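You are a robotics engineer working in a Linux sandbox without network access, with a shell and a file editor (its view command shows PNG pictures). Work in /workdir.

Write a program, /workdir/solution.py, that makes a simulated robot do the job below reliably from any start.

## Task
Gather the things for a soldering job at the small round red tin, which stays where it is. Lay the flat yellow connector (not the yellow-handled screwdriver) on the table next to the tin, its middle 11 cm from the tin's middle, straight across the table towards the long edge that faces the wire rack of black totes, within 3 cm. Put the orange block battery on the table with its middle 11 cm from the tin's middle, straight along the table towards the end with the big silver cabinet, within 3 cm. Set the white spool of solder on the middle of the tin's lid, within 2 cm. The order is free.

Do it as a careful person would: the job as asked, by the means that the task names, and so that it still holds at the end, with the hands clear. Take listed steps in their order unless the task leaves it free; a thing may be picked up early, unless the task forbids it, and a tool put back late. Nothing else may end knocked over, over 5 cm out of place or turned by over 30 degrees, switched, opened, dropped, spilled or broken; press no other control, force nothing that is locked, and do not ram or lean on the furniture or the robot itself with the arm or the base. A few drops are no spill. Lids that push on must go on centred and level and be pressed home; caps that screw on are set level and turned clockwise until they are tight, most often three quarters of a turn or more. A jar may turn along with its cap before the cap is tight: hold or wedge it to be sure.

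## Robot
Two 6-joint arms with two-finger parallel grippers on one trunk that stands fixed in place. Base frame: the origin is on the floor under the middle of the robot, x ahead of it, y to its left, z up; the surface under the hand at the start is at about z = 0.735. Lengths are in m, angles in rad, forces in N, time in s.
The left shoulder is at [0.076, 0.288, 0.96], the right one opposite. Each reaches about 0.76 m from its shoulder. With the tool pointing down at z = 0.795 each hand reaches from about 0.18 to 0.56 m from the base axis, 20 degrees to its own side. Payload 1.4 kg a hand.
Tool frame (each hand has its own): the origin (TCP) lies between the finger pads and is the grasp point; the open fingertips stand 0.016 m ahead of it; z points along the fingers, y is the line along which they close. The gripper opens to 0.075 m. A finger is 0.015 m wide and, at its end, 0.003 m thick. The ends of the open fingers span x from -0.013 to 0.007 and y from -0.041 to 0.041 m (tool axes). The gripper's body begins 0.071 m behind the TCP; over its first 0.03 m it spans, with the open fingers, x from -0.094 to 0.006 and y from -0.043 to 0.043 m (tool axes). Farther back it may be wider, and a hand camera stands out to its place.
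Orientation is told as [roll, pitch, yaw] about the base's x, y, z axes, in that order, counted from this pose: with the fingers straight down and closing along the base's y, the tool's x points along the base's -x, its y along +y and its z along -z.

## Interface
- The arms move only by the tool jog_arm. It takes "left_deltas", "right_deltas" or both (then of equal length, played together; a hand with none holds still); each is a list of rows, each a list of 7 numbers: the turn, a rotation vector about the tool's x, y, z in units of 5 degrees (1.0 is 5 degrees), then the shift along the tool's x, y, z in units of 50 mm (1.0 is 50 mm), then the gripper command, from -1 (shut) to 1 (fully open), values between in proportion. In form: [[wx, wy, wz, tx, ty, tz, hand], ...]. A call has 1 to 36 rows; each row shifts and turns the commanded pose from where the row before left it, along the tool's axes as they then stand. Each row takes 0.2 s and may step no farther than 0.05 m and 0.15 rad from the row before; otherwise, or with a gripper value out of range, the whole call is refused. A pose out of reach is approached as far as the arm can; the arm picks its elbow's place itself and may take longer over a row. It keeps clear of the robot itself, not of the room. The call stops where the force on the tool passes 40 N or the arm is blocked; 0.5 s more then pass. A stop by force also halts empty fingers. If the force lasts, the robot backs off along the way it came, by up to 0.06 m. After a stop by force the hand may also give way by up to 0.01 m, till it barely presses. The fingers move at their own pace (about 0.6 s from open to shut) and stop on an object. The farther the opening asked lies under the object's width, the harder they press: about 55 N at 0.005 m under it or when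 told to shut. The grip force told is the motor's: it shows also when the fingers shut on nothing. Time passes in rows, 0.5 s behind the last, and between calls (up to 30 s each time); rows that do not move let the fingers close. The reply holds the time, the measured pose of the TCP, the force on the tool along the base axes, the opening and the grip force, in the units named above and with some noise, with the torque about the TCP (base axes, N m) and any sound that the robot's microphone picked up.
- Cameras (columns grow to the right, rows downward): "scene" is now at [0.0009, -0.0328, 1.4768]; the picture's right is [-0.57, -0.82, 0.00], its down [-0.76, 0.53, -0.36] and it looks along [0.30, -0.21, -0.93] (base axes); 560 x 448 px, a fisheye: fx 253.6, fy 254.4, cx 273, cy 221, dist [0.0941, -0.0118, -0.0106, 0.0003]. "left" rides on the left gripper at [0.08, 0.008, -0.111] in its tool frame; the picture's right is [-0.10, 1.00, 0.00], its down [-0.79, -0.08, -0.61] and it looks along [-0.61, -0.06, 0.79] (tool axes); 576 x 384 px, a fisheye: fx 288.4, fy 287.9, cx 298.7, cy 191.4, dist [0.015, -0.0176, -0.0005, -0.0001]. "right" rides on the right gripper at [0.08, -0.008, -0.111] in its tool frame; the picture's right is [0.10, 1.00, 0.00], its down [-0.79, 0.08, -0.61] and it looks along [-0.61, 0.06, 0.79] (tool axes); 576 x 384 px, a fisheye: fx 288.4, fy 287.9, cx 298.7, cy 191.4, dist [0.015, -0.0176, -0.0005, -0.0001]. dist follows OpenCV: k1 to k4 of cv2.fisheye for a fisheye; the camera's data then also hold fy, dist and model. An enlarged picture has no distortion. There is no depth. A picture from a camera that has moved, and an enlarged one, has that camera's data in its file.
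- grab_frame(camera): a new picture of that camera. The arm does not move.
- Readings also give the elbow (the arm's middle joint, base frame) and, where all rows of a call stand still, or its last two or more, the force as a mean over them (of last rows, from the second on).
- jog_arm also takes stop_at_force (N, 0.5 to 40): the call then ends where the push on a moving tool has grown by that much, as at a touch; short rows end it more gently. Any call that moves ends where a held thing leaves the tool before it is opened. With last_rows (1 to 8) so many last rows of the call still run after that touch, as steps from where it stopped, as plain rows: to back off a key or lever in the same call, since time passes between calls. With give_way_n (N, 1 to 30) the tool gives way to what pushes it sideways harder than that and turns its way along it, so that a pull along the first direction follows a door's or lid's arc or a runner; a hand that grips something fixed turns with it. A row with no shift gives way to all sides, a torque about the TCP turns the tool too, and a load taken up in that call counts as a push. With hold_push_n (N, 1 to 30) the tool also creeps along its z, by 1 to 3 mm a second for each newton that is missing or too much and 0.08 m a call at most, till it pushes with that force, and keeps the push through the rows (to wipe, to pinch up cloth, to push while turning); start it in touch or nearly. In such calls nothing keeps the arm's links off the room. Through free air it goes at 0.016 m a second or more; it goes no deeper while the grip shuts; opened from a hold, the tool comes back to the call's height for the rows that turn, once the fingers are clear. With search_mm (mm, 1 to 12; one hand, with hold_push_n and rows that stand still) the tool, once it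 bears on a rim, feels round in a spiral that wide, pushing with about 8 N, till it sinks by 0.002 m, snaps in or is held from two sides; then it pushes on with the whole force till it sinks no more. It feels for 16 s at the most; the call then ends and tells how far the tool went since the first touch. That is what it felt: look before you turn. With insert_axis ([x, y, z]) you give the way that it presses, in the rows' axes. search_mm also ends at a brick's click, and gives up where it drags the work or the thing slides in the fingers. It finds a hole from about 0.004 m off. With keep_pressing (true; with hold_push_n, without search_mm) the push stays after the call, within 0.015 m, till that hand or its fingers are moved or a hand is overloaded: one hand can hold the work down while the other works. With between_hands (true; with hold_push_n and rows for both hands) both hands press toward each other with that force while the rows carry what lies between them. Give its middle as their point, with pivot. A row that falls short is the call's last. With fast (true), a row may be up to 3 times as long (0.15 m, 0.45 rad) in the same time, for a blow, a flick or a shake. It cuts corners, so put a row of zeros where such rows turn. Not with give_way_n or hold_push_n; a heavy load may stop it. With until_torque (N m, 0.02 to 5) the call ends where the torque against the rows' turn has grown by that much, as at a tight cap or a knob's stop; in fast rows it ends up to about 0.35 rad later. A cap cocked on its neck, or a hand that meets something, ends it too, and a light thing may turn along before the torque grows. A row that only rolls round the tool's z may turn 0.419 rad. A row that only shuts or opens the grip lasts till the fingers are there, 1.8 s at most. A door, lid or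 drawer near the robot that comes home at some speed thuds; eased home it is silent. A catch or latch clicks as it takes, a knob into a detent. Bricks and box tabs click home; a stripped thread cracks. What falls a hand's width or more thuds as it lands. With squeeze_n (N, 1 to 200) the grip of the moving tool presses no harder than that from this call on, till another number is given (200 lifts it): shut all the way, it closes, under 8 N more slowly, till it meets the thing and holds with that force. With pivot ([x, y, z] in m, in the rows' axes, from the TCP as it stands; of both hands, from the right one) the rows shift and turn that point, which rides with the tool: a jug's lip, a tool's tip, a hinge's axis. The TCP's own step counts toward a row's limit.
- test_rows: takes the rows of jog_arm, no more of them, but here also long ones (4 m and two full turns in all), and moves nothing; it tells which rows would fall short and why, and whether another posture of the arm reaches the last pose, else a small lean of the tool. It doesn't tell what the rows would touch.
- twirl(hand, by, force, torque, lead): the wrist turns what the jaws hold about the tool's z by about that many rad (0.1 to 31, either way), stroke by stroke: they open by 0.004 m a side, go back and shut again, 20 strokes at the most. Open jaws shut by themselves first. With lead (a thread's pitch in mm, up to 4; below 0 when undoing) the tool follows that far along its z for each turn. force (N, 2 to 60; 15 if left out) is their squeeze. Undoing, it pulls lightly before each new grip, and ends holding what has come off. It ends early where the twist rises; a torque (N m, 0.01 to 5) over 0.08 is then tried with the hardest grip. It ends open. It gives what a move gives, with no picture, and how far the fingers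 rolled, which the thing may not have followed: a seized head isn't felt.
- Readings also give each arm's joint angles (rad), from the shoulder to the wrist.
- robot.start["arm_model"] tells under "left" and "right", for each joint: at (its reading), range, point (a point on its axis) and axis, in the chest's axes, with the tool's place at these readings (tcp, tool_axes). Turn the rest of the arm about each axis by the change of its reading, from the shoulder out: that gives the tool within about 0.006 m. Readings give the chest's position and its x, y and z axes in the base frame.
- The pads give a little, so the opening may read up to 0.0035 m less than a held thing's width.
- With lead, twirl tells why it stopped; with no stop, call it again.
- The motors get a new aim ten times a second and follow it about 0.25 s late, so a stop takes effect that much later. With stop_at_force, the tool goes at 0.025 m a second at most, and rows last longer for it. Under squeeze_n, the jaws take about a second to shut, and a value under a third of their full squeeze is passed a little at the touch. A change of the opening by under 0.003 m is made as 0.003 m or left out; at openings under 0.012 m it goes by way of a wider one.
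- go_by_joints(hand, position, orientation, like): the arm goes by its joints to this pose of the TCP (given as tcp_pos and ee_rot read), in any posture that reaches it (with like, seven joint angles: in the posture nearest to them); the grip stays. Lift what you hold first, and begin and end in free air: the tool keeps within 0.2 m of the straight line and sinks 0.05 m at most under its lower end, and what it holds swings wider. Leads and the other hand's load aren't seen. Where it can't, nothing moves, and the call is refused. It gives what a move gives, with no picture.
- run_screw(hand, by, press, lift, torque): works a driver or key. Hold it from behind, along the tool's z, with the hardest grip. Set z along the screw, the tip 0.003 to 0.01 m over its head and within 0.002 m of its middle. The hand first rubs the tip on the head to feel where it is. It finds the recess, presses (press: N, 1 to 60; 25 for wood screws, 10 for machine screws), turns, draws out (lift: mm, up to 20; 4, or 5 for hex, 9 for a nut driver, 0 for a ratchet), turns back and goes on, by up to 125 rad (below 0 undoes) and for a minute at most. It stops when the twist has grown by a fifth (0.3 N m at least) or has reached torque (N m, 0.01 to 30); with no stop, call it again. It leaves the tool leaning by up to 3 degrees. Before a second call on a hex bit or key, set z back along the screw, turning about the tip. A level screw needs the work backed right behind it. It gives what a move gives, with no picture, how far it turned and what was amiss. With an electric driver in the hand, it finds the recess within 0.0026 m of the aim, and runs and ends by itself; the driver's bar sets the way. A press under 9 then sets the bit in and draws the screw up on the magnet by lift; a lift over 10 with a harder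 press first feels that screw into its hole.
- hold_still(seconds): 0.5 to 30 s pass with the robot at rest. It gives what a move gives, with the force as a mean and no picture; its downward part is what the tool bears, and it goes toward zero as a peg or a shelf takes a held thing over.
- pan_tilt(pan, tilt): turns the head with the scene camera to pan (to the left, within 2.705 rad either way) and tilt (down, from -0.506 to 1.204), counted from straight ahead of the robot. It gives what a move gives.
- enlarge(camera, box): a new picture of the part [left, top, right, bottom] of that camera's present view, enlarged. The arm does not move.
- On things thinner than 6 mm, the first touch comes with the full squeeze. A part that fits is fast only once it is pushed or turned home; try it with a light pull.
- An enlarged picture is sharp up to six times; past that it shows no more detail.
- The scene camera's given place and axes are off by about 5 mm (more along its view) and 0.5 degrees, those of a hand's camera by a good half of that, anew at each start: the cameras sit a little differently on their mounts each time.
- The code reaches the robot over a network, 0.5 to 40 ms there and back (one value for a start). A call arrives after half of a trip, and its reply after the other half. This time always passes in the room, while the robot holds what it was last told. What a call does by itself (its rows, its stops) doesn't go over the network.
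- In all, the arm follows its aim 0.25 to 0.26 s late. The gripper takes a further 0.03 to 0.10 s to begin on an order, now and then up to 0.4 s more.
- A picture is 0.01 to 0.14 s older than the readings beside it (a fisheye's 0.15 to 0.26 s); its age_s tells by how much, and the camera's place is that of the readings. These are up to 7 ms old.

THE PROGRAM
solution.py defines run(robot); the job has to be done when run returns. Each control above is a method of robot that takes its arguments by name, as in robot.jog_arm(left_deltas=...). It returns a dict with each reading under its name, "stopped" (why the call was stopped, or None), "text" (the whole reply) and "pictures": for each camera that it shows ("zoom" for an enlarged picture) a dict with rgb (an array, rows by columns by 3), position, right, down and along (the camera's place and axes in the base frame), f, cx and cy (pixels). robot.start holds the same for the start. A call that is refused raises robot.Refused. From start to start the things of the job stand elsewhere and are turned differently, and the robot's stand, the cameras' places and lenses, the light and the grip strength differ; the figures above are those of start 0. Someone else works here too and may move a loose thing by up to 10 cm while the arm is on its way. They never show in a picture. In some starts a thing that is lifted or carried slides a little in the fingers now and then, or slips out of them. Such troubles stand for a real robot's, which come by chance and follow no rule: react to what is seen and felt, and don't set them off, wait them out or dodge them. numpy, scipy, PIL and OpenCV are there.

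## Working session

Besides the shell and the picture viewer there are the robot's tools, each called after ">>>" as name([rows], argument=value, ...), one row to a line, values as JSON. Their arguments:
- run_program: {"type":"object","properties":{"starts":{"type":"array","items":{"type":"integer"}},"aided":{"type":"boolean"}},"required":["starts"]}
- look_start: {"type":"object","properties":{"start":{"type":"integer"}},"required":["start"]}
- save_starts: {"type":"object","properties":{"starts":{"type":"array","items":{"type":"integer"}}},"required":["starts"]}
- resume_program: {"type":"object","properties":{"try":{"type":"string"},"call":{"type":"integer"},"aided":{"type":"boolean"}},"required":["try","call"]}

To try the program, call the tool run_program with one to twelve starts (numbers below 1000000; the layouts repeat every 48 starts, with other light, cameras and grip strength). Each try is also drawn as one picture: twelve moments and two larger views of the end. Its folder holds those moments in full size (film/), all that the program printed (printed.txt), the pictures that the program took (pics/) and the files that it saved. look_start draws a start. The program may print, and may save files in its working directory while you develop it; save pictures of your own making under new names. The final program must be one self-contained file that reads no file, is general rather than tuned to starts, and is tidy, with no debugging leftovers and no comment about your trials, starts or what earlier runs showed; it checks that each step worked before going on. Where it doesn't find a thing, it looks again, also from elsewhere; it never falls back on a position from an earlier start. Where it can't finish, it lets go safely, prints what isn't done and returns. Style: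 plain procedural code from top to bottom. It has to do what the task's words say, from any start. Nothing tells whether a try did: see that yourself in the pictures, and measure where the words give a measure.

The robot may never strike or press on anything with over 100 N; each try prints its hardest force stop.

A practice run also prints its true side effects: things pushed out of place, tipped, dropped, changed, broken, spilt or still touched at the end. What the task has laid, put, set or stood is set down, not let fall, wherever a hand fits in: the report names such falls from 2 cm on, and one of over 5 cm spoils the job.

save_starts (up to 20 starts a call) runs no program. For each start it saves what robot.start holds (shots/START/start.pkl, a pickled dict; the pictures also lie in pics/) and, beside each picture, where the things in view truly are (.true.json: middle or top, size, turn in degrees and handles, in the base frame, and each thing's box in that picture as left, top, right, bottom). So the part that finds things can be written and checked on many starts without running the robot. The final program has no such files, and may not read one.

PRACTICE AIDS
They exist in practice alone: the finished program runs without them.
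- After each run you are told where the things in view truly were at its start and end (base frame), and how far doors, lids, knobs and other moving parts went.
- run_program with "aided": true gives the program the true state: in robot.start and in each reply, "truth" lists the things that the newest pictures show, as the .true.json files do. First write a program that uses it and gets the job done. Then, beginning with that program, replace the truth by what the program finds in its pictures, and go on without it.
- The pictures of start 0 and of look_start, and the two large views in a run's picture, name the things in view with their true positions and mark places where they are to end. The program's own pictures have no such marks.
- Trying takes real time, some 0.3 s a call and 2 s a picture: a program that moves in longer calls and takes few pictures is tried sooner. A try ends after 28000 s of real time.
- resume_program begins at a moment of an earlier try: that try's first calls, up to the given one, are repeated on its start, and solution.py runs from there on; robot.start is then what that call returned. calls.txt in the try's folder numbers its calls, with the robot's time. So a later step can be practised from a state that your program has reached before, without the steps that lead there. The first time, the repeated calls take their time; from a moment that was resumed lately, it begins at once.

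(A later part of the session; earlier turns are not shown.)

```bash
cd /workdir && for s in 36; do echo "=== $s"; grep -v "   down\|warp\|  off \|  hold \|saw tin\|both\|None$" runs/073_start$s/notes.txt | awk '/freeing/{on=1} on' | cut -c1-200 | head -190; done
```

```text
=== 36
[41] freeing 9.30068450276342 [-10.4  38.6 -15.5]
[44]   saw spool (0.96, 'colour', array([-11.8,   2.4,   5.3,  -0.7,  -5.2,   2.5,   2.4,  -0.8,   0.6]))
[44]   error [-11.8   2.4   5.3] [-0.7 -5.2  2.5]
[44] push [-15.6  48.    0. ] right cost 9.0 (place 0.0) [725.8 -30.4 797.8] head -12 tilt 42 bank 75 pad [ 12.  -39.3  46.7] open 75 gaps [27.4 57.  31.8] spare 4 -> [710.2  17.5 797.8] head -12 tilt
[44]    ease [-87.6 -67.8  27.7] [-10.7  20.8   2.4] lead [-1.1 -0.2 -6.2] [-2.7  0.4  0.6] spoo [727.   5. 750.] -162.0 conn [312. -72. 746.] 76.0
[45]    ease [-1.3 -1.9  2.1] [0.1 0.5 0.4] lead [-0.3  1.3 -7.3] [-7.9 -2.   2.2] spoo [727.   5. 750.] -162.0 conn [312. -72. 746.] 76.0
[47]   saw spool (1.0, 'colour', array([ 1.7, -1.8, -0.2, -0.8, -0.2, -0.1, -0.4,  0.3,  0.5]))
[47]   error [-17.1   3.4   9.2] [-1.1 -5.3  2.5]
[47] push [-15.1  47.6   0. ] right cost 7.7 (place 0.0) [725.  -30.2 797.8] head -12 tilt 42 bank 75 pad [ 11.4 -39.5  46.7] open 75 gaps [28.  56.4 31.8] spare 6 -> [710.   17.4 797.8] head -12 tilt
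[48]    ease [ 1.2 -3.9 36.8] [-0.8  0.4  0.3] lead [-0.3  1.2 -7.2] [-7.1 -0.9  1.9] spoo [727.   5. 750.] -162.0 conn [312. -72. 746.] 76.0
[49]    ease [ 1.1 -0.4  5.7] [-0.1 -0.2  0. ] lead [ -2.    1.5 -10.8] [-2.2 -0.4  2. ] spoo [727.   5. 750.] -162.0 conn [312. -72. 746.] 76.0
[50]    ease [-0.4 -0.4 -4.4] [-0.2  0.1  0. ] lead [-1.6  1.8 -6.4] [-3.8 -2.   2.1] spoo [727.   5. 750.] -162.0 conn [312. -72. 746.] 76.0
[52]   saw spool (0.92, 'colour', array([-0.3, -0.4,  0.8, -0.1,  0.3,  0.1,  0.1,  0.3, -0.5]))
[52]   error [-17.5   3.1  10.2] [-1.1 -5.   2.6]
[52]    ease [-0.4 -0.9 14.3] [-0.3  0.5  0.6] lead [-1.6  1.7 -6.3] [-3.1 -1.3  3. ] spoo [727.   5. 750.] -162.0 conn [312. -72. 746.] 76.0
[53]    ease [-0.2  0.2  3.3] [0.2 0.1 0.1] lead [-1.6  1.4 -8.3] [-4.8 -1.7  2.5] spoo [727.   5. 750.] -162.0 conn [312. -72. 746.] 76.0
[53]    ease [-0.2  0.2 15.3] [0.2 0.1 0.1] lead [-1.6  1.4 -8.3] [-4.8 -1.7  2.5] spoo [727.   5. 750.] -162.0 conn [312. -72. 746.] 76.0
[54]    ease [0.3 0.2 0.6] [ 0.2  0.4 -0. ] lead [-2.   1.2 -5.6] [-3.5 -0.6  2.7] spoo [727.   5. 750.] -162.0 conn [312. -72. 746.] 76.0
[54]   pushed 0 [0.3 0.2 0.6] spoo [727.   5. 750.] -162.0 conn [312. -72. 746.] 76.0 [-3.5 -0.6  2.7]
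[54]    ease [  4.1 -11.7   0.6] [ 0.2  0.4 -0. ] lead [-2.   1.2 -5.6] [-3.5 -0.6  2.7] spoo [727.   5. 750.] -162.0 conn [312. -72. 746.] 76.0
[55]    ease [ 0.7 -0.4  2.9] [ 0.2 -0.7 -0.1] lead [-3.   1.5 -7.8] [ 0.  -0.1  0.6] spoo [727.   5. 750.] -162.0 conn [312. -72. 746.] 76.0
[56]    ease [-0.5 -0.  -1.4] [ 0. -0. -0.] lead [-2.6  1.6 -6.4] [-14.2  -4.    6.6] spoo [727.   5. 750.] -162.0 conn [312. -72. 746.] 76.0
[56]   pushed 0.25 [-0.5 -0.  -1.4] spoo [727.   5. 750.] -162.0 conn [312. -72. 746.] 76.0 [-14.2  -4.    6.6]
[56]    ease [  3.3 -11.9  -1.4] [ 0. -0. -0.] lead [-2.6  1.6 -6.4] [-14.2  -4.    6.6] spoo [727.   5. 750.] -162.0 conn [312. -72. 746.] 76.0
[57]    ease [ 0.9 -2.2 -1.1] [-0.1 -0.1 -0.2] lead [-3.5  3.7 -3.8] [-2.6 -1.8  2. ] spoo [727.  11. 750.] -160.0 conn [312. -72. 746.] 76.0
[57]   pushed 0.5 [ 0.9 -2.2 -1.1] spoo [727.  11. 750.] -160.0 conn [312. -72. 746.] 76.0 [-2.6 -1.8  2. ]
[57]    ease [  4.7 -14.   -1.1] [-0.1 -0.1 -0.2] lead [-3.5  3.7 -3.8] [-2.6 -1.8  2. ] spoo [727.  11. 750.] -160.0 conn [312. -72. 746.] 76.0
[58]    ease [-1.6 -0.8 -4.2] [-0.5  0.4 -0.1] lead [-1.7  4.3  0.3] [ 1.1 -1.2 -0.9] spoo [725.  25. 750.] -159.0 conn [312. -72. 746.] 76.0
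[59]    ease [-0.6 -0.3 -2.9] [-0.1  0.5 -0.1] lead [-1.   4.6  3.2] [-4.  -1.5  1. ] spoo [725.  25. 750.] -160.0 conn [312. -72. 746.] 76.0
[59]   pushed 0.75 [-0.6 -0.3 -2.9] spoo [725.  25. 750.] -160.0 conn [312. -72. 746.] 76.0 [-4.  -1.5  1. ]
[59]    ease [  3.2 -12.1  -2.9] [-0.1  0.5 -0.1] lead [-1.   4.6  3.2] [-4.  -1.5  1. ] spoo [725.  25. 750.] -160.0 conn [312. -72. 746.] 76.0
[60]    ease [-0.5  0.5  1.4] [ 0.3 -0.1  0.1] lead [-0.7  4.   1.8] [1.3 0.  0.6] spoo [724.  38. 750.] -162.0 conn [312. -72. 746.] 76.0
[60]   pushed 1 [-0.5  0.5  1.4] spoo [724.  38. 750.] -162.0 conn [312. -72. 746.] 76.0 [1.3 0.  0.6]
[60]    ease [-5.1 14.7  1.4] [ 0.3 -0.1  0.1] lead [-0.7  4.   1.8] [1.3 0.  0.6] spoo [724.  38. 750.] -162.0 conn [312. -72. 746.] 76.0
[61]    ease [-1.   4.8  1.1] [0.2 0.1 0.2] lead [ 0.3 -0.8  0.7] [-3.5 -1.1  1.5] spoo [724.  38. 750.] -162.0 conn [312. -72. 746.] 76.0
[62]    ease [0.1 0.  1. ] [ 0.1 -0.1  0.2] lead [ 0.1 -0.8 -0.4] [0.6 0.5 0. ] spoo [724.  38. 750.] -162.0 conn [312. -72. 746.] 76.0
[62]   pushed 0.7 [0.1 0.  1. ] spoo [724.  38. 750.] -162.0 conn [312. -72. 746.] 76.0 [0.6 0.5 0. ]
[70] find scene spool [718.1  44.1 750.5] yaw -3  err [-5.9  6.1] trueyaw -162.0 0.94
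[71] find scene tin [633.9   5.7 764.5] yaw 1  err [-6.1  5.7] trueyaw 90.0 0.97
[72] find scene battery [ 586.3 -169.5  759. ] yaw 103  err [-6.7  6.5] trueyaw 103.0 0.99
[73] find scene connector [311.7 -67.4 746. ] yaw -14  err [-0.3  4.6] trueyaw 76.0 0.97
[85] plan spool left cost 10.1 (place 0.1) [706.4  58.  764.3] head -50 tilt 60 bank 0 pad [-7.   7.4 13.7] open 75 gaps [41.1  9.4  0. ] spare 9 -> [621.4  19.  823.3] head -47 tilt 60 bank 0
[88]   saw spool (0.98, 'colour', array([-11.7,  13.1,  -5.7,  -0.3,   0.2,   0.4,   2.1,  -2.6,  -0.8]))
[89]   error [-13.   12.9  -5. ] [-0.3  0.5  1. ]
[89] SETBACK there is no room to grip the spool
[96] find scene spool [717.9  44.  750.5] yaw -3  err [-6.1  6. ] trueyaw -162.0 0.97
[97] find scene tin [633.9   5.8 764.5] yaw -0  err [-6.1  5.8] trueyaw 90.0 0.97
[98] find scene battery [ 586.3 -169.5  759. ] yaw 103  err [-6.7  6.5] trueyaw 103.0 0.99
[99] find scene connector [311.6 -67.4 746. ] yaw -14  err [-0.4  4.6] trueyaw 76.0 0.97
[111] plan spool left cost 13.1 (place 0.1) [706.2  58.  764.3] head -50 tilt 60 bank 0 pad [-6.9  7.4 13.7] open 75 gaps [41.   9.2 -0. ] spare 9 -> [621.5  19.1 823.3] head -47 tilt 60 bank 0
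[114]   saw spool (0.98, 'colour', array([-11.8,  13.2,  -5.6,  -0.3,   0.2,   0.1,   1.7,  -2.5,   0.9]))
[115]   error [-13.2  12.4  -5.3] [-0.4  0.5  1. ]
[115] SETBACK there is no room to grip the spool
[122] find scene spool [718.2  44.1 750.5] yaw -1  err [-5.8  6.1] trueyaw -162.0 0.97
[123] find scene tin [633.9   5.9 764.5] yaw -10  err [-6.1  5.9] trueyaw 90.0 0.98
[124] find scene battery [ 586.3 -169.3  759. ] yaw 103  err [-6.7  6.7] trueyaw 103.0 1.0
[125] find scene connector [311.5 -67.2 746. ] yaw -14  err [-0.5  4.8] trueyaw 76.0 0.97
[137] plan spool left cost 16.1 (place 0.0) [706.5  58.1 764.3] head -50 tilt 60 bank 0 pad [-6.6  7.7 13.7] open 75 gaps [41.   9.4 -0. ] spare 9 -> [622.   19.7 823.3] head -49 tilt 60 bank 0
[140]   saw spool (0.98, 'colour', array([-11.5,  12.6,  -5.7,  -0.3,   0.2,   0.3,   2.1,  -2.9,   1. ]))
[141]   error [-12.1  12.9  -5.2] [-0.4  0.5  0.6]
[141] SETBACK there is no room to grip the spool
[148] find scene spool [717.8  44.  750.5] yaw 1  err [-6.2  6. ] trueyaw -162.0 0.96
[149] find scene tin [633.9   5.8 764.5] yaw -3  err [-6.1  5.8] trueyaw 90.0 0.97
[150] find scene battery [ 586.7 -169.3  759. ] yaw 103  err [-6.3  6.7] trueyaw 103.0 1.0
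[151] find scene connector [311.6 -67.3 746. ] yaw -14  err [-0.4  4.7] trueyaw 76.0 0.97
[163] plan spool left cost 18.4 (place 0.0) [712.7  50.2 768.5] head -50 tilt 62 bank 0 pad [ 0.   0.  18.2] open 75 gaps [34.8  7.9  0. ] spare 4 -> [628.8  12.  827.5] head -51 tilt 62 bank 0
[166]   saw spool (0.98, 'colour', array([-11. ,  12.3,  -6.2,  -0.3,   0.2,   0.6,   2.7,  -3.2,   0.1]))
[167]   error [-8.4 13.8 -5.4] [-0.4  0.7 -0.8]
[167] SETBACK there is no room to grip the spool
[174] find scene spool [717.8  44.  750.5] yaw 4  err [-6.2  6. ] trueyaw -162.0 0.97
[175] find scene tin [633.9   5.9 764.5] yaw -1  err [-6.1  5.9] trueyaw 90.0 0.98
[176] find scene battery [ 586.7 -169.3  759. ] yaw 103  err [-6.3  6.7] trueyaw 103.0 1.0
[177] find scene connector [311.5 -67.3 746. ] yaw -14  err [-0.5  4.7] trueyaw 76.0 0.96
[189] plan spool left cost 21.4 (place 0.1) [712.6  50.2 768.5] head -50 tilt 62 bank 0 pad [ 0.   0.  18.2] open 75 gaps [34.7  7.9  0. ] spare 4 -> [628.1  11.5 827.5] head -44 tilt 62 bank 0
[192]   saw spool (0.98, 'colour', array([-11.1,  13.1,  -6.1,  -0.2,   0.3,   0.3,   2.6,  -2.9,  -1.1]))
[193]   error [-12.   13.2  -5.5] [-0.3  0.6  0.7]
[193] SETBACK there is no room to grip the spool
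[200] find scene spool [717.9  44.  750.5] yaw 2  err [-6.1  6. ] trueyaw -162.0 0.98
[201] find scene tin [633.9   5.7 764.5] yaw -5  err [-6.1  5.7] trueyaw 90.0 0.97
[202] find scene battery [ 586.7 -169.4  759. ] yaw 103  err [-6.3  6.6] trueyaw 103.0 0.99
[203] find scene connector [311.5 -67.3 746. ] yaw -14  err [-0.5  4.7] trueyaw 76.0 0.97
[215] plan spool left cost 23.8 (place 0.1) [706.2  58.  764.3] head -50 tilt 60 bank 0 pad [-6.2  8.  13.7] open 75 gaps [41.1  9.3 -0. ] spare 9 -> [622.8  20.2 823.3] head -52 tilt 60 bank 0
[218]   saw spool (0.98, 'colour', array([-10.8,  14.2,  -5.5,  -0.3,   0.3,  -0.1,   2.4,  -2.5,  -0.3]))
[219]   error [-10.3  13.1  -5. ] [-0.3  0.6 -0.2]
[219] SETBACK there is no room to grip the spool
[226] find scene spool [717.8  44.  750.5] yaw -1  err [-6.2  6. ] trueyaw -162.0 0.96
[227] find scene tin [633.8   5.8 764.5] yaw 8  err [-6.2  5.8] trueyaw 90.0 0.97
[228] find scene battery [ 586.2 -169.4  759. ] yaw 103  err [-6.8  6.6] trueyaw 103.0 1.0
[229] find scene connector [311.3 -67.3 746. ] yaw -14  err [-0.7  4.7] trueyaw 76.0 0.97
[241] plan spool left cost 27.0 (place 0.3) [703.9  55.7 755.8] head -40 tilt 57 bank 0 pad [-7.9  6.4  4.8] open 75 gaps [25.   0.6  0. ] spare 15 -> [619.6  17.2 814.8] head -39 tilt 57 bank 0
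[244]   saw spool (0.98, 'colour', array([-12.1,  11.2,  -5.4,   0.1,  -0.3,  -0.1,   2.6,  -1.7,   2. ]))
[245]   error [-14.   10.6  -3.8] [-0.1  0.3  0.9]
[245] SETBACK there is no room to grip the spool
[253] find scene spool [717.8  44.  750.5] yaw 4  err [-6.2  6. ] trueyaw -162.0 0.98
[254] find scene tin [633.9   5.8 764.5] yaw 0  err [-6.1  5.8] trueyaw 90.0 0.97
[255] find scene battery [ 586.7 -169.3  759. ] yaw 103  err [-6.3  6.7] trueyaw 103.0 1.0
[256] find scene connector [311.4 -67.4 746. ] yaw -14  err [-0.6  4.6] trueyaw 76.0 0.96
[268] plan spool left cost 28.3 (place 0.1) [712.6  50.2 768.5] head -50 tilt 62 bank 0 pad [ 0.   0.  18.2] open 75 gaps [34.7  7.9  0. ] spare 4 -> [628.1  11.4 827.5] head -44 tilt 62 bank 0
[271]   saw spool (0.98, 'colour', array([-11.5,  13.2,  -5.9,  -0.3,   0.3,   0.3,   2.3,  -2.7,  -0.7]))
[272]   error [-12.8  13.2  -5.3] [-0.3  0.6  0.9]
[272] SETBACK there is no room to grip the spool
[279] find scene spool [718.1  44.  750.5] yaw 1  err [-5.9  6. ] trueyaw -162.0 0.92
[280] find scene tin [633.9   5.8 764.5] yaw 2  err [-6.1  5.8] trueyaw 90.0 0.97
[281] find scene battery [ 586.3 -169.4  759. ] yaw 103  err [-6.7  6.6] trueyaw 103.0 0.99
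[282] find scene connector [311.4 -67.4 746. ] yaw -14  err [-0.6  4.6] trueyaw 76.0 0.97
[294] plan spool left cost 30.9 (place 0.0) [706.4  58.  764.3] head -50 tilt 60 bank 0 pad [-6.4  7.9 13.7] open 75 gaps [41.   9.3  0. ] spare 9 -> [622.4  19.9 823.3] head -51 tilt 60 bank 0
[297]   saw spool (0.98, 'colour', array([-11.2,  11.2,  -6.2,  -0.3,   0.2,  -0.1,   2.2,  -3.2,   0.9]))
[298]   error [-11.9  11.7  -4.9] [-0.3  0.6  0.2]
[298] SETBACK there is no room to grip the spool
[305] find scene spool [717.8  44.1 750.5] yaw 4  err [-6.2  6.1] trueyaw -162.0 0.96
[306] find scene tin [633.8   5.8 764.5] yaw 8  err [-6.2  5.8] trueyaw 90.0 0.97
[307] find scene battery [ 586.6 -169.3  759. ] yaw 103  err [-6.4  6.7] trueyaw 103.0 0.99
[308] find scene connector [311.3 -67.3 746. ] yaw -14  err [-0.7  4.7] trueyaw 76.0 0.96
[320] plan spool left cost 33.0 (place 0.6) [703.8  55.8 751.5] head -40 tilt 56 bank 0 pad [-7.3  7.   0.4] open 75 gaps [23.   0.4  0. ] spare 11 -> [620.7  18.4 810.5] head -44 tilt 56 bank 0
[323]   saw spool (0.98, 'colour', array([-12.2,  11.9,  -5.2,   0. ,  -0.2,   0.6,   2.5,  -2.3,   0.4]))
[324]   error [-13.8  12.3  -3.6] [-0.1  0.4  1.3]
[324] plan spool left cost 37.2 (place 0.0) [705.8  54.3 768.5] head -40 tilt 62 bank 0 pad [-7.5  6.9 18.2] open 75 gaps [25.9  0.1  0. ] spare 9 -> [620.5  18.2 827.5] head -43 tilt 62 bank 0
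[324]    ease [-88.4  66.6  26. ] [16.4 20.6  1.8] lead [-0.1 -0.2 -5.1] [-7.8  2.8 -0.6] spoo [724.  38. 750.] -162.0 conn [312. -72. 746.] 76.0
[325]    ease [0.6 2.6 2.8] [ 0.7 -0.5 -0. ] lead [-1.2 -2.6 -7.8] [-2.1  1.4  0. ] spoo [724.  38. 750.] -162.0 conn [312. -72. 746.] 76.0
[327]   saw spool (0.95, 'colour', array([-0.3, -1.5, -3.5, -0.6,  0.1,  0.1, -0.2, -0.1, -0.5]))
[328]   error [-13.1  12.5  -6.9] [-0.4  0.8  2.5]
[328] plan spool left cost 36.7 (place 0.0) [706.1  54.4 768.5] head -40 tilt 62 bank 0 pad [-7.4  6.9 18.2] open 75 gaps [26.1  0.3  0. ] spare 8 -> [620.5  18.2 827.5] head -43 tilt 62 bank 0
[329]    ease [-1.7  1.7 34.7] [ 0.4 -0.1  1.2] lead [-1.1 -2.5 -7.7] [-2.2  1.7  1.4] spoo [724.  38. 750.] -162.0 conn [312. -72. 746.] 76.0
[330]    ease [-0.4 -1.7  2.6] [-0.2  0.1  0.2] lead [-1.3 -0.7 -7.6] [-0.6  1.   1.1] spoo [724.  38. 750.] -162.0 conn [312. -72. 746.] 76.0
[332]   saw spool (0.83, 'edges', array([ 3. , -3.3, -0. ,  0.9,  1. ,  0. , -0.7,  0.7, -0.2]))
[332]   saw spool (0.83, 'edges', array([ 3. , -3.3, -0. ,  0.9,  1. ,  0. , -0.7,  0.7, -0.2]))
[333]   error [-11.4  10.5  -6.8] [0.5 1.7 1.6]
[333]    ease [ 3.2 -5.4 20.5] [ 0.7  1.  -0.4] lead [-1.3 -0.7 -7.5] [0.  0.1 0.5] spoo [724.  38. 750.] -162.0 conn [312. -72. 746.] 76.0
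[334]    ease [ -2.   -1.  -10.3] [-0.   1.  -0.3] lead [0.7 0.3 5.3] [ 6.4 -1.5 -2.7] spoo [724.  38. 750.] -162.0 conn [312. -72. 746.] 76.0
[335]    ease [ -3.   -0.1 -10.9] [ 0.   0.9 -0.2] lead [ 2.9 -0.  12.2] [ 7.4 -2.4 -3.1] spoo [724.  38. 750.] -162.0 conn [312. -72. 746.] 76.0
[336]    ease [-1.7 -0.1 -4.8] [-0.   0.6 -0.2] lead [ 3.2  0.1 12.3] [ 8.  -3.2 -1.5] spoo [724.  38. 750.] -162.0 conn [312. -72. 746.] 76.0
[337]    ease [-1.6  0.4 -3.5] [ 0.1  0.4 -0.2] lead [ 4.6 -0.3 15.9] [ 5.1 -1.5 -3. ] spoo [724.  38. 750.] -162.0 conn [312. -72. 746.] 76.0
[337]    ease [-1.6  0.4  8.5] [ 0.1  0.4 -0.2] lead [ 4.6 -0.3 15.9] [ 5.1 -1.5 -3. ] spoo [724.  38. 750.] -162.0 conn [312. -72. 746.] 76.0
[338]    ease [ 2.2  0.3 11.3] [-0.1 -0.8  0. ] lead [ 2.7 -0.6  4.6] [ 1.  -0.8 -1. ] spoo [724.  38. 750.] -162.0 conn [312. -72. 746.] 76.0
[339]    ease [ 4.  -0.7 15. ] [-0.2 -1.3  0. ] lead [-0.2  0.2 -5.5] [-8.   1.7  1. ] spoo [724.  38. 750.] -162.0 conn [312. -72. 746.] 76.0
[340]    ease [ 4.  -0.8 13.1] [-0.2 -1.4  0.2] lead [-1.8  0.6 -9.9] [-6.5  1.8  3.1] spoo [724.  38. 750.] -162.0 conn [312. -72. 746.] 76.0
[341]    ease [ 1.6 -0.4  6.1] [-0.  -0.5 -0. ] lead [-1.3  0.6 -9. ] [-8.5  3.4  3. ] spoo [724.  38. 750.] -162.0 conn [312. -72. 746.] 76.0
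[342]    ease [ 1.7 -0.4  3.9] [-0.1 -0.5  0. ] lead [ -3.    1.  -12.9] [-2.   0.2  0.7] spoo [724.  38. 750.] -162.0 conn [312. -72. 746.] 76.0
[342]   lowered [ 1.7 -0.4  3.9] height 0.0 spare 15.840165663029037 [-2.   0.2  0.7]
[343]   grip 0.0571 53.2
[346]   held at [707.1  49.7 753.4] yaw 3  err [-4.9  7.7] trueyaw -162.0 dz 1.4 tilt 3 truetilt 3 0.68
[346]   placing 0.06 [621.8  15.9 832.1] head -43 tilt 62 bank 0
[349]   error [-10.8  13.5  -8. ] [0.7 1.6 1.7]
[351]   held at [627.3  14.5 828.6] yaw 1  err [-6.7  7.5] trueyaw -164.0 dz -1.4 tilt 6 truetilt 3 0.56
[351]   placing 0.07 [621.1  17.1 832.1] head -43 tilt 65 bank 1
[351]    ease [ -4.5   7.5 -19.4] [2.7 5.1 0.4] lead [ 5.2 -5.8 23.4] [ 5.9 -2.4 -2.1] spoo [634.   7. 830.] -164.0 conn [312. -72. 746.] 76.0
[352]    ease [-0.4  0.4 -0.6] [0.3 0.1 0.1] lead [ 4.5 -5.8 24.6] [ 0.4 -0.1 -2.2] spoo [639.  -2. 850.] -165.0 conn [312. -72. 746.] 76.0
[352]    ease [-0.4  0.4 21.4] [0.3 0.1 0.1] lead [ 4.5 -5.8 24.6] [ 0.4 -0.1 -2.2] spoo [639.  -2. 850.] -165.0 conn [312. -72. 746.] 76.0
[353]    ease [ 3.  -2.4 21.2] [-0.5 -1.9 -0. ] lead [ 2.2 -3.5  3.2] [-0.4  1.2  1.1] spoo [644.  -5. 851.] -165.0 conn [312. -72. 746.] 76.0
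[354]    ease [ 0.9 -2.6 13.7] [-0.6 -1.2 -0.3] lead [ 3.5 -2.7  4.5] [-2.9  0.3 -0.3] spoo [641.  -5. 843.] -165.0 conn [312. -72. 746.] 76.0
[355]    ease [ 0.5 -2.3  7.7] [-0.4 -0.8 -0.1] lead [ 3.7 -1.9  4.2] [-1.6  1.3  0.3] spoo [640.  -5. 837.] -165.0 conn [312. -72. 746.] 76.0
[356]    ease [ 0.1 -0.6  0.6] [-0.2 -0.2  0. ] lead [ 3.8 -1.9  5.2] [-2.2  1.   1.4] spoo [639.  -4. 830.] -165.0 conn [312. -72. 746.] 76.0
[371]   touch [ 2.  -2.4 -0.5]
[379] find scene spool [636.3  -0.9 809.5] yaw 0  err [-5.7  5.1] trueyaw -165.0 0.99
[380] find scene battery [ 586.3 -169.4  759. ] yaw 103  err [-6.7  6.6] trueyaw 103.0 0.99
[381] find scene connector [311.4 -67.4 746. ] yaw -14  err [-0.6  4.6] trueyaw 76.0 0.98
[393] plan connector left cost 2.6 (place 1.0) [306.9 -64.9 758.2] head -20 tilt 9 bank -7 pad [0. 0. 6.] open 54 gaps [52.  21.7 74.1] spare 105 -> [517.9   5.7 760.5] head 4 tilt 13 bank -7
[393] plan battery right cost 3.0 (place 0.9) [ 576.4 -173.7  771.7] head 23 tilt 56 bank 0 pad [-0.5  2.7 12. ] open 55 gaps [38.4 55.6 20.1] spare 175 -> [624.  110.4 771.7] head 30 tilt 56 bank 0
[397]   saw connector (1.0, 'colour', array([ 8.2, -3.5,  4.2,  1.3, -1. , -0.1, -1.4,  1.9,  0.8]))
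[398]   error [-6.  10.8  0.5] [ 2.8 -0.1  1.6]
[398] plan connector left cost 3.0 (place 1.4) [310.6 -64.9 758.2] head -19 tilt 9 bank -7 pad [ 5.4 -0.6  6. ] open 55 gaps [51.1 19.2 74.1] spare 100 -> [523.2   6.  760.9] head 14 tilt 13 bank -7
[398]    ease [-2.5  5.8 73.1] [ 4.4  0.8 -1.2] lead [-0.7  3.1 -4.9] [-0.8  0.9  0.2] spoo [642.  -6. 810.] -165.0 conn [312. -72. 746.] 76.0
[399]    ease [-0.9  3.1 -0.7] [0.8 0.3 0. ] lead [-0.4  0.5 -4.2] [-0.5  0.1  1.8] spoo [642.  -6. 810.] -165.0 conn [312. -72. 746.] 76.0
[401]   saw connector (0.95, 'colour', array([-0.8,  2.3,  0.9,  0.2,  0.1, -0. ,  0.3,  0.3,  0.1]))
[402]   error [-6.5 13.1  0.8] [3.  0.1 1.6]
[403]    ease [-2.2  4.9 35.1] [ 1.   0.5 -0. ] lead [-0.2  0.8 -4.1] [-1.2  0.9  0.8] spoo [642.  -6. 810.] -165.0 conn [312. -72. 746.] 76.0
[404]    ease [ 0.1 -0.2  1.4] [0.2 0.3 0.1] lead [-0.5  1.3 -5.4] [-1.4  1.8  1.1] spoo [642.  -6. 810.] -165.0 conn [312. -72. 746.] 76.0
[406]   saw connector (0.91, 'colour', array([-0.3,  0.9, -0.1, -0.2, -0.3,  0. ,  0.1, -0.3, -0.1]))
[407]   error [-7.1 14.4  0.4] [ 1.9 -0.9  0.8]
[407]    ease [-0.8  1.8 19.1] [-0.8 -0.7  0.4] lead [-0.5  1.2 -5.3] [-1.3  0.9  1. ] spoo [642.  -6. 810.] -165.0 conn [312. -72. 746.] 76.0
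[408]    ease [-1.7  1.3 -1.9] [-0.1  0.1  0.3] lead [ 1.1  0.1 -3.2] [-2.8  3.7  0. ] spoo [642.  -6. 810.] -165.0 conn [312. -72. 746.] 76.0
[408]    ease [-1.7  1.3 10.1] [-0.1  0.1  0.3] lead [ 1.1  0.1 -3.2] [-2.8  3.7  0. ] spoo [642.  -6. 810.] -165.0 conn [312. -72. 746.] 76.0
[409]    ease [-1.   2.   1.2] [0.2 0.2 0. ] lead [ 2.1 -1.9 -4.3] [-3.1  3.7  2.4] spoo [642.  -6. 810.] -165.0 conn [312. -72. 746.] 76.0
[409]   lowered [-1.   2.   1.2] height 3.05498542764897 spare 90.68733493790538 [-3.1  3.7  2.4]
[410]   grip 0.0255 54.3
[413]   held at [308.6 -62.  772.6] yaw -20  err [-1.4  6. ] trueyaw 69.0 dz -0.4 tilt 1 truetilt 8 0.72
[413]   placing 2.83 [524.3   6.6 761.5] head 80 tilt 3 bank -6
[417]   error [-7.4  8.4  1.1] [ 1.8 -0.5 -0.5]
[419]   held at [507.9   4.7 842.1] yaw 77  err [-6.1 13.7] trueyaw 168.0 dz -1.9 tilt 4 truetilt 9 0.78
[419]   placing 1.61 [524.4   7.7 761. ] head 80 tilt 2 bank -5
[419]    ease [-14.9  -1.2  53.6] [-0.4 -1.2 -2.1] lead [ 1.1  2.8 -3.9] [-7.2  3.  -0.7] spoo [642.  -6. 810.] -165.0 conn [514.  -9. 844.] 168.0
[420]    ease [-0.6 -0.4  0.9] [ 0.1 -0.1  0.3] lead [ 1.5  3.4 -4.8] [-6.5  2.5  1.6] spoo [642.  -6. 810.] -165.0 conn [529.  -8. 792.] 170.0
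[420]    ease [-1.8  0.2 22.9] [ 0.1 -0.1  0.3] lead [ 1.5  3.4 -4.8] [-6.5  2.5  1.6] spoo [642.  -6. 810.] -165.0 conn [529.  -8. 792.] 170.0
[421]    ease [2.2 0.9 1.5] [-0.3 -0.2  0.4] lead [-1.   2.6 -6.3] [-0.3 -0.9  1.5] spoo [642.  -6. 810.] -165.0 conn [533.  -7. 770.] 171.0
[435]   touch [2.  1.4 0.9]
[444] find scene spool [636.2  -0.8 809.5] yaw 1  err [-5.8  5.2] trueyaw -165.0 0.96
[445] find scene battery [ 586.3 -169.4  759. ] yaw 103  err [-6.7  6.6] trueyaw 103.0 1.0
[446] find scene connector [530.4   5.8 746. ] yaw 80  err [-4.6  9.8] trueyaw 170.0 1.0
[458] plan battery right cost 3.7 (place 1.8) [ 578.9 -172.5  771.7] head 23 tilt 56 bank 0 pad [ 0.  0. 12.] open 54 gaps [37.4 57.4 20.1] spare 172 -> [625.2 112.9 771.8] head 20 tilt 59 bank 0
[461]   saw battery (0.99, 'colour', array([-6.4,  9.2,  6.4, -1.5, -2.6,  1.2,  1.3, -1.7,  0.1]))
```

```bash
cd /workdir && for s in 132 324 372; do echo "=== $s"; grep "freeing\|pushed\|push \|SETB\|lowered\|  grip\|touch\|placing\|held at" runs/073_start$s/notes.txt | cut -c1-200 ; done
```

```text
=== 132
[44] freeing 16.6869654375106 [-10.4  38.6 -15.5]
[47] push [-13.3  44.5   0. ] right cost 11.7 (place 0.0) [737.8 -48.5 797.8] head -14 tilt 42 bank 75 pad [ 12.1 -39.3  46.7] open 75 gaps [25.7 52.  31.8] spare 3 -> [724.5  -4.  797.8] head -14 til
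[53] push [-13.   43.2   0. ] right cost 11.6 (place 0.0) [737.5 -47.2 797.8] head -14 tilt 42 bank 75 pad [ 12.2 -39.2  46.7] open 75 gaps [25.6 50.8 31.8] spare 3 -> [724.5  -4.  797.8] head -14 til
[62]   pushed 0 [0.3 0.5 1.6] spoo [727.   5. 750.] -162.0 conn [312. -72. 746.] 76.0 [-4.8 -0.8  2.1]
[63]   pushed 0.25 [-0.1 -0.4  0.2] spoo [727.   5. 750.] -162.0 conn [312. -72. 746.] 76.0 [-2.6 -1.3  0.6]
[65]   pushed 0.5 [ 0.2 -0.8 -2.4] spoo [726.  15. 750.] -161.0 conn [312. -72. 746.] 76.0 [-2.7 -0.6  0.7]
[66]   pushed 0.75 [-1.3  0.3 -2. ] spoo [726.  27. 750.] -164.0 conn [312. -72. 746.] 76.0 [-3.8 -1.3  0.3]
[67]   pushed 1 [-1.   1.   0.9] spoo [726.  38. 750.] -168.0 conn [312. -72. 746.] 76.0 [-0.7 -0.9 -0.5]
[70]   pushed 0.7 [0.7 0.3 2.1] spoo [726.  38. 750.] -168.0 conn [312. -72. 746.] 76.0 [ 3.4  0.5 -1.5]
[116]   lowered [-3.4  0.2 -6.9] height -1.1102230246251565e-13 spare -0.19062807271053028 [-4.2  1.4  1.9]
[117]   grip 0.0542 54.4
[120]   held at [716.2  26.3 754.7] yaw -3  err [  6.2 -11.7] trueyaw -167.0 dz 2.7 tilt 3 truetilt 4 0.58
[120]   placing 0.16 [639.1  -4.2 821.6] head -47 tilt 59 bank 1
[125]   held at [640.  -12.6 830.3] yaw 0  err [  4.  -15.6] trueyaw -164.0 dz 0.3 tilt 5 truetilt 5 0.68
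[125]   placing 0.26 [641.3  -3.3 821.4] head -47 tilt 60 bank 2
[145]   touch [ 3.4 -1.2 -0.9]
[184]   lowered [-0.6  0.2 -0.9] height 2.272672701993987 spare 118.08006607989213 [-2.   1.5  1.3]
[185]   grip 0.0254 54.2
[188]   held at [318.2 -86.8 773.2] yaw -26  err [ 11.2 -18.8] trueyaw 63.0 dz -0.8 tilt 2 truetilt 4 0.6
[188]   placing 0.86 [537.6 -12.8 759.9] head -20 tilt 17 bank -5
[193]   held at [523.7 -13.  844.1] yaw -20  err [ 10.7 -16. ] trueyaw 70.0 dz -0.9 tilt 5 truetilt 4 0.74
[193]   placing 0.84 [537.7 -12.8 760.5] head -20 tilt 17 bank -4
[210]   touch [ 2.1 -0.6 -1.9]
[253]   lowered [ 0.3  0.1 -0. ] height 11.212538264041672 spare 163.29863651798388 [-3.2 -0.1  2.2]
[254]   grip 0.0254 54.4
[257]   held at [ 594.9 -193.5  786. ] yaw 110  err [  2.9 -17.5] trueyaw 109.0 dz 0.0 tilt 1 truetilt 1 0.83
[257]   placing inf [641.9  90.6 772.7] head 40 tilt 62 bank -1
[257] SETBACK there is no room to set the battery down
[323]   lowered [-1.8  0.7 -1.5] height 11.212538264041672 spare 158.3572934321444 [-3.5 -0.6  1.3]
[324]   grip 0.0251 54.1
[327]   held at [ 598.  -191.   786.2] yaw 119  err [  4. -20.] trueyaw 121.0 dz 0.2 tilt 1 truetilt 1 0.82
[327]   placing 5.88 [635.8  90.9 771. ] head 20 tilt 61 bank -0
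[331]   held at [625.2  75.2 921.2] yaw 110  err [  3.2 -15.8] trueyaw 112.0 dz 8.2 tilt 3 truetilt 2 0.84
[331]   placing 5.9 [635.8  90.7 770.8] head 20 tilt 61 bank -0
[343]   touch [2.1 3.2 8.8]
=== 324
[41] freeing 11.121609575422017 [  0.   45.  -15.5]
[44] push [-0.5 56.   0. ] right cost 12.5 (place 0.0) [719.  -40.1 797.9] head -55 tilt 0 bank 82 pad [ -0.5 -48.4  46.4] open 75 gaps [42.2 50.6 28.2] spare 19 -> [718.5  15.9 797.9] head -55 tilt 0
[57]   pushed 0 [0.2 0.2 0.9] spoo [727.   5. 750.] -162.0 conn [312. -72. 746.] 76.0 [-7.  -1.7  4.1]
[59]   pushed 0.25 [ 0.7 -1.   2.3] spoo [727.   7. 750.] -163.0 conn [312. -72. 746.] 76.0 [-5.2 -2.7  2.6]
[60]   pushed 0.5 [-0.8 -0.4  1.1] spoo [728.  15. 750.] -166.0 conn [312. -72. 746.] 76.0 [-4.7 -2.3  2.2]
[61]   pushed 0.75 [-0.2  1.2  1.5] spoo [730.  29. 750.] -170.0 conn [312. -72. 746.] 76.0 [-7.5 -2.4  3.6]
[62]   pushed 1 [ 0.5 -1.3  1.7] spoo [732.  40. 750.] -174.0 conn [312. -72. 746.] 76.0 [-8.1 -3.2  3. ]
[66]   pushed 0.7 [-0.4  0.8 -0.5] spoo [732.  40. 750.] -174.0 conn [312. -72. 746.] 76.0 [ 4.3  1.1 -3. ]
[111]   lowered [ 2.6 -0.   5.3] height -1.1102230246251565e-13 spare 10.03570872248627 [-1.2 -0.2  0.6]
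[112]   grip 0.0554 54.0
[115]   held at [728.1  46.5 754.3] yaw -1  err [6.1 4.5] trueyaw -175.0 dz 0.3 tilt 4 truetilt 3 0.54
[115]   placing 0.05 [623.5  19.5 828.2] head -39 tilt 62 bank 0
[120]   held at [631.4  11.3 827.8] yaw 0  err [4.4 3.3] trueyaw -174.0 dz -2.2 tilt 4 truetilt 2 0.4
[120]   placing 0.05 [623.5  19.5 828.2] head -39 tilt 62 bank 0
[141]   touch [ 2.9 -2.1 -1.9]
[180]   lowered [ 1.9 -2.8  0.3] height 3.3890317014276206 spare 96.61191249001733 [ 2.6 -3.9 -0.6]
[181]   grip 0.0255 54.2
[184]   held at [312.7 -69.2 773.4] yaw -19  err [4.7 0.8] trueyaw 70.0 dz 0.4 tilt 0 truetilt 1 0.63
[184]   placing 1.67 [520.8  -2.6 758.2] head 59 tilt 5 bank -7
[190]   held at [497.4  19.  867. ] yaw 59  err [0.4 8. ] trueyaw 149.0 dz -0.0 tilt 1 truetilt 1 0.68
[190]   placing 1.43 [522.2  -2.6 762. ] head 70 tilt 1 bank -6
[213]   touch [ 4.4 -1.9  1.6]
[252]   lowered [-0.9 -0.  -0.6] height 11.212538264041672 spare 168.2532843653014 [-1.9  0.2  3.2]
[253]   grip 0.0252 54.2
[256]   held at [ 590.  -170.1  784.9] yaw 112  err [-1.   2.9] trueyaw 111.0 dz 0.9 tilt 1 truetilt 1 0.82
[256]   placing 3.09 [627.4 109.5 771.1] head 20 tilt 61 bank 0
[260]   held at [631.5 107.6 880.5] yaw 110  err [0.5 6.6] trueyaw 109.0 dz 8.5 tilt 2 truetilt 1 0.96
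[260]   placing 3.03 [626.3 109.  771.4] head 20 tilt 62 bank 0
[275]   touch [3.7 4.6 8. ]
=== 372
[40] freeing 13.419801911993375 [  0.   40.  -15.5]
[43] push [-1.9 47.1  0. ] right cost 14.0 (place 0.0) [726.4 -40.1 798.4] head -60 tilt 0 bank 79 pad [  4.5 -47.1  46.5] open 75 gaps [30.9 44.2 32.7] spare 17 -> [724.6   7.1 798.4] head -60 tilt 0
[57]   pushed 0 [-1.5  0.2  0.2] spoo [727.   5. 750.] -162.0 conn [312. -72. 746.] 76.0 [-6.2 -1.7  4. ]
[59]   pushed 0.25 [-1.2  2.2 -1.7] spoo [727.   7. 750.] -162.0 conn [312. -72. 746.] 76.0 [-6.8 -2.4  3.1]
[61]   pushed 0.5 [ 1.1 -0.4  1.1] spoo [727.  15. 750.] -160.0 conn [312. -72. 746.] 76.0 [-5.  -2.3  2.9]
[62]   pushed 0.75 [-1.4 -0.5  1.5] spoo [725.  27. 750.] -160.0 conn [312. -72. 746.] 76.0 [-6.6 -2.5  4. ]
[63]   pushed 1 [0.  0.9 1.7] spoo [725.  39. 750.] -159.0 conn [312. -72. 746.] 76.0 [-5.6 -2.2  2.2]
[67]   pushed 0.7 [-0.4 -0.7 -1.5] spoo [725.  40. 750.] -159.0 conn [312. -72. 746.] 76.0 [ 5.2  3.4 -4.2]
[114]   lowered [ 0.6 -0.1  1.4] height 1.1102230246251565e-13 spare 20.6772163826483 [-7.5  2.5  1.6]
[115]   grip 0.0547 54.8
[118]   held at [717.5  41.2 754.3] yaw 1  err [ 3.5 -2.8] trueyaw -158.0 dz 1.3 tilt 4 truetilt 5 0.4
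[118]   placing 0.04 [629.3  11.5 824.7] head -40 tilt 60 bank 0
[123]   held at [633.1   9.5 829.8] yaw 0  err [ 1.1 -0.5] trueyaw -158.0 dz -1.2 tilt 3 truetilt 5 0.4
[123]   placing 0.04 [629.3  11.5 824.7] head -40 tilt 60 bank 0
[146]   touch [ 4.3 -2.5 -1.6]
[184]   lowered [ 1.2 -1.   2. ] height 5.65933840396915 spare 114.52977274530407 [ 1.2 -0.4  2.1]
[185]   grip 0.0251 53.5
[188]   held at [316.9 -61.6 772.8] yaw -27  err [ 7.9 -1.6] trueyaw 63.0 dz 0.8 tilt 1 truetilt 2 0.6
[188]   placing 0.51 [531.2  -2.3 761.1] head -29 tilt 21 bank -0
[193]   held at [514.3   5.2 873.9] yaw -31  err [4.3 1.2] trueyaw 60.0 dz -0.1 tilt 5 truetilt 4 0.79
[193]   placing 0.62 [531.4  -2.6 761.4] head -29 tilt 21 bank 0
[212]   touch [ 3.1 -1.1 -1.6]
[255]   lowered [0.  1.4 2.2] height 0.0 spare 170.4198566552263 [-2.3 -0.2  2.9]
[256]   grip 0.0251 54.0
[259]   held at [ 586.7 -175.1  782.1] yaw 113  err [ 0.7 -4.1] trueyaw 112.0 dz 0.1 tilt 1 truetilt 2 0.81
[259]   placing inf [636.8 103.4 772.7] head 30 tilt 62 bank 0
[259] SETBACK there is no room to set the battery down
[320]   lowered [-0.8 -0.2  1. ] height 11.212538264041672 spare 158.94112160775248 [-0.4 -0.4  1.4]
[321]   grip 0.0251 53.8
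[324]   held at [ 589.2 -169.7  782.3] yaw 113  err [ 0.2 -0.7] trueyaw 112.0 dz 0.3 tilt 2 truetilt 2 0.78
[324]   placing 7.11 [633.  103.6 772.7] head 20 tilt 61 bank 0
[328]   held at [628.   97.1 880.5] yaw 110  err [1.  2.1] trueyaw 110.0 dz 8.5 tilt 3 truetilt 2 0.87
[328]   placing 6.62 [632.3 103.6 772.8] head 20 tilt 61 bank 0
[343]   touch [4.6 5.2 8.1]
```

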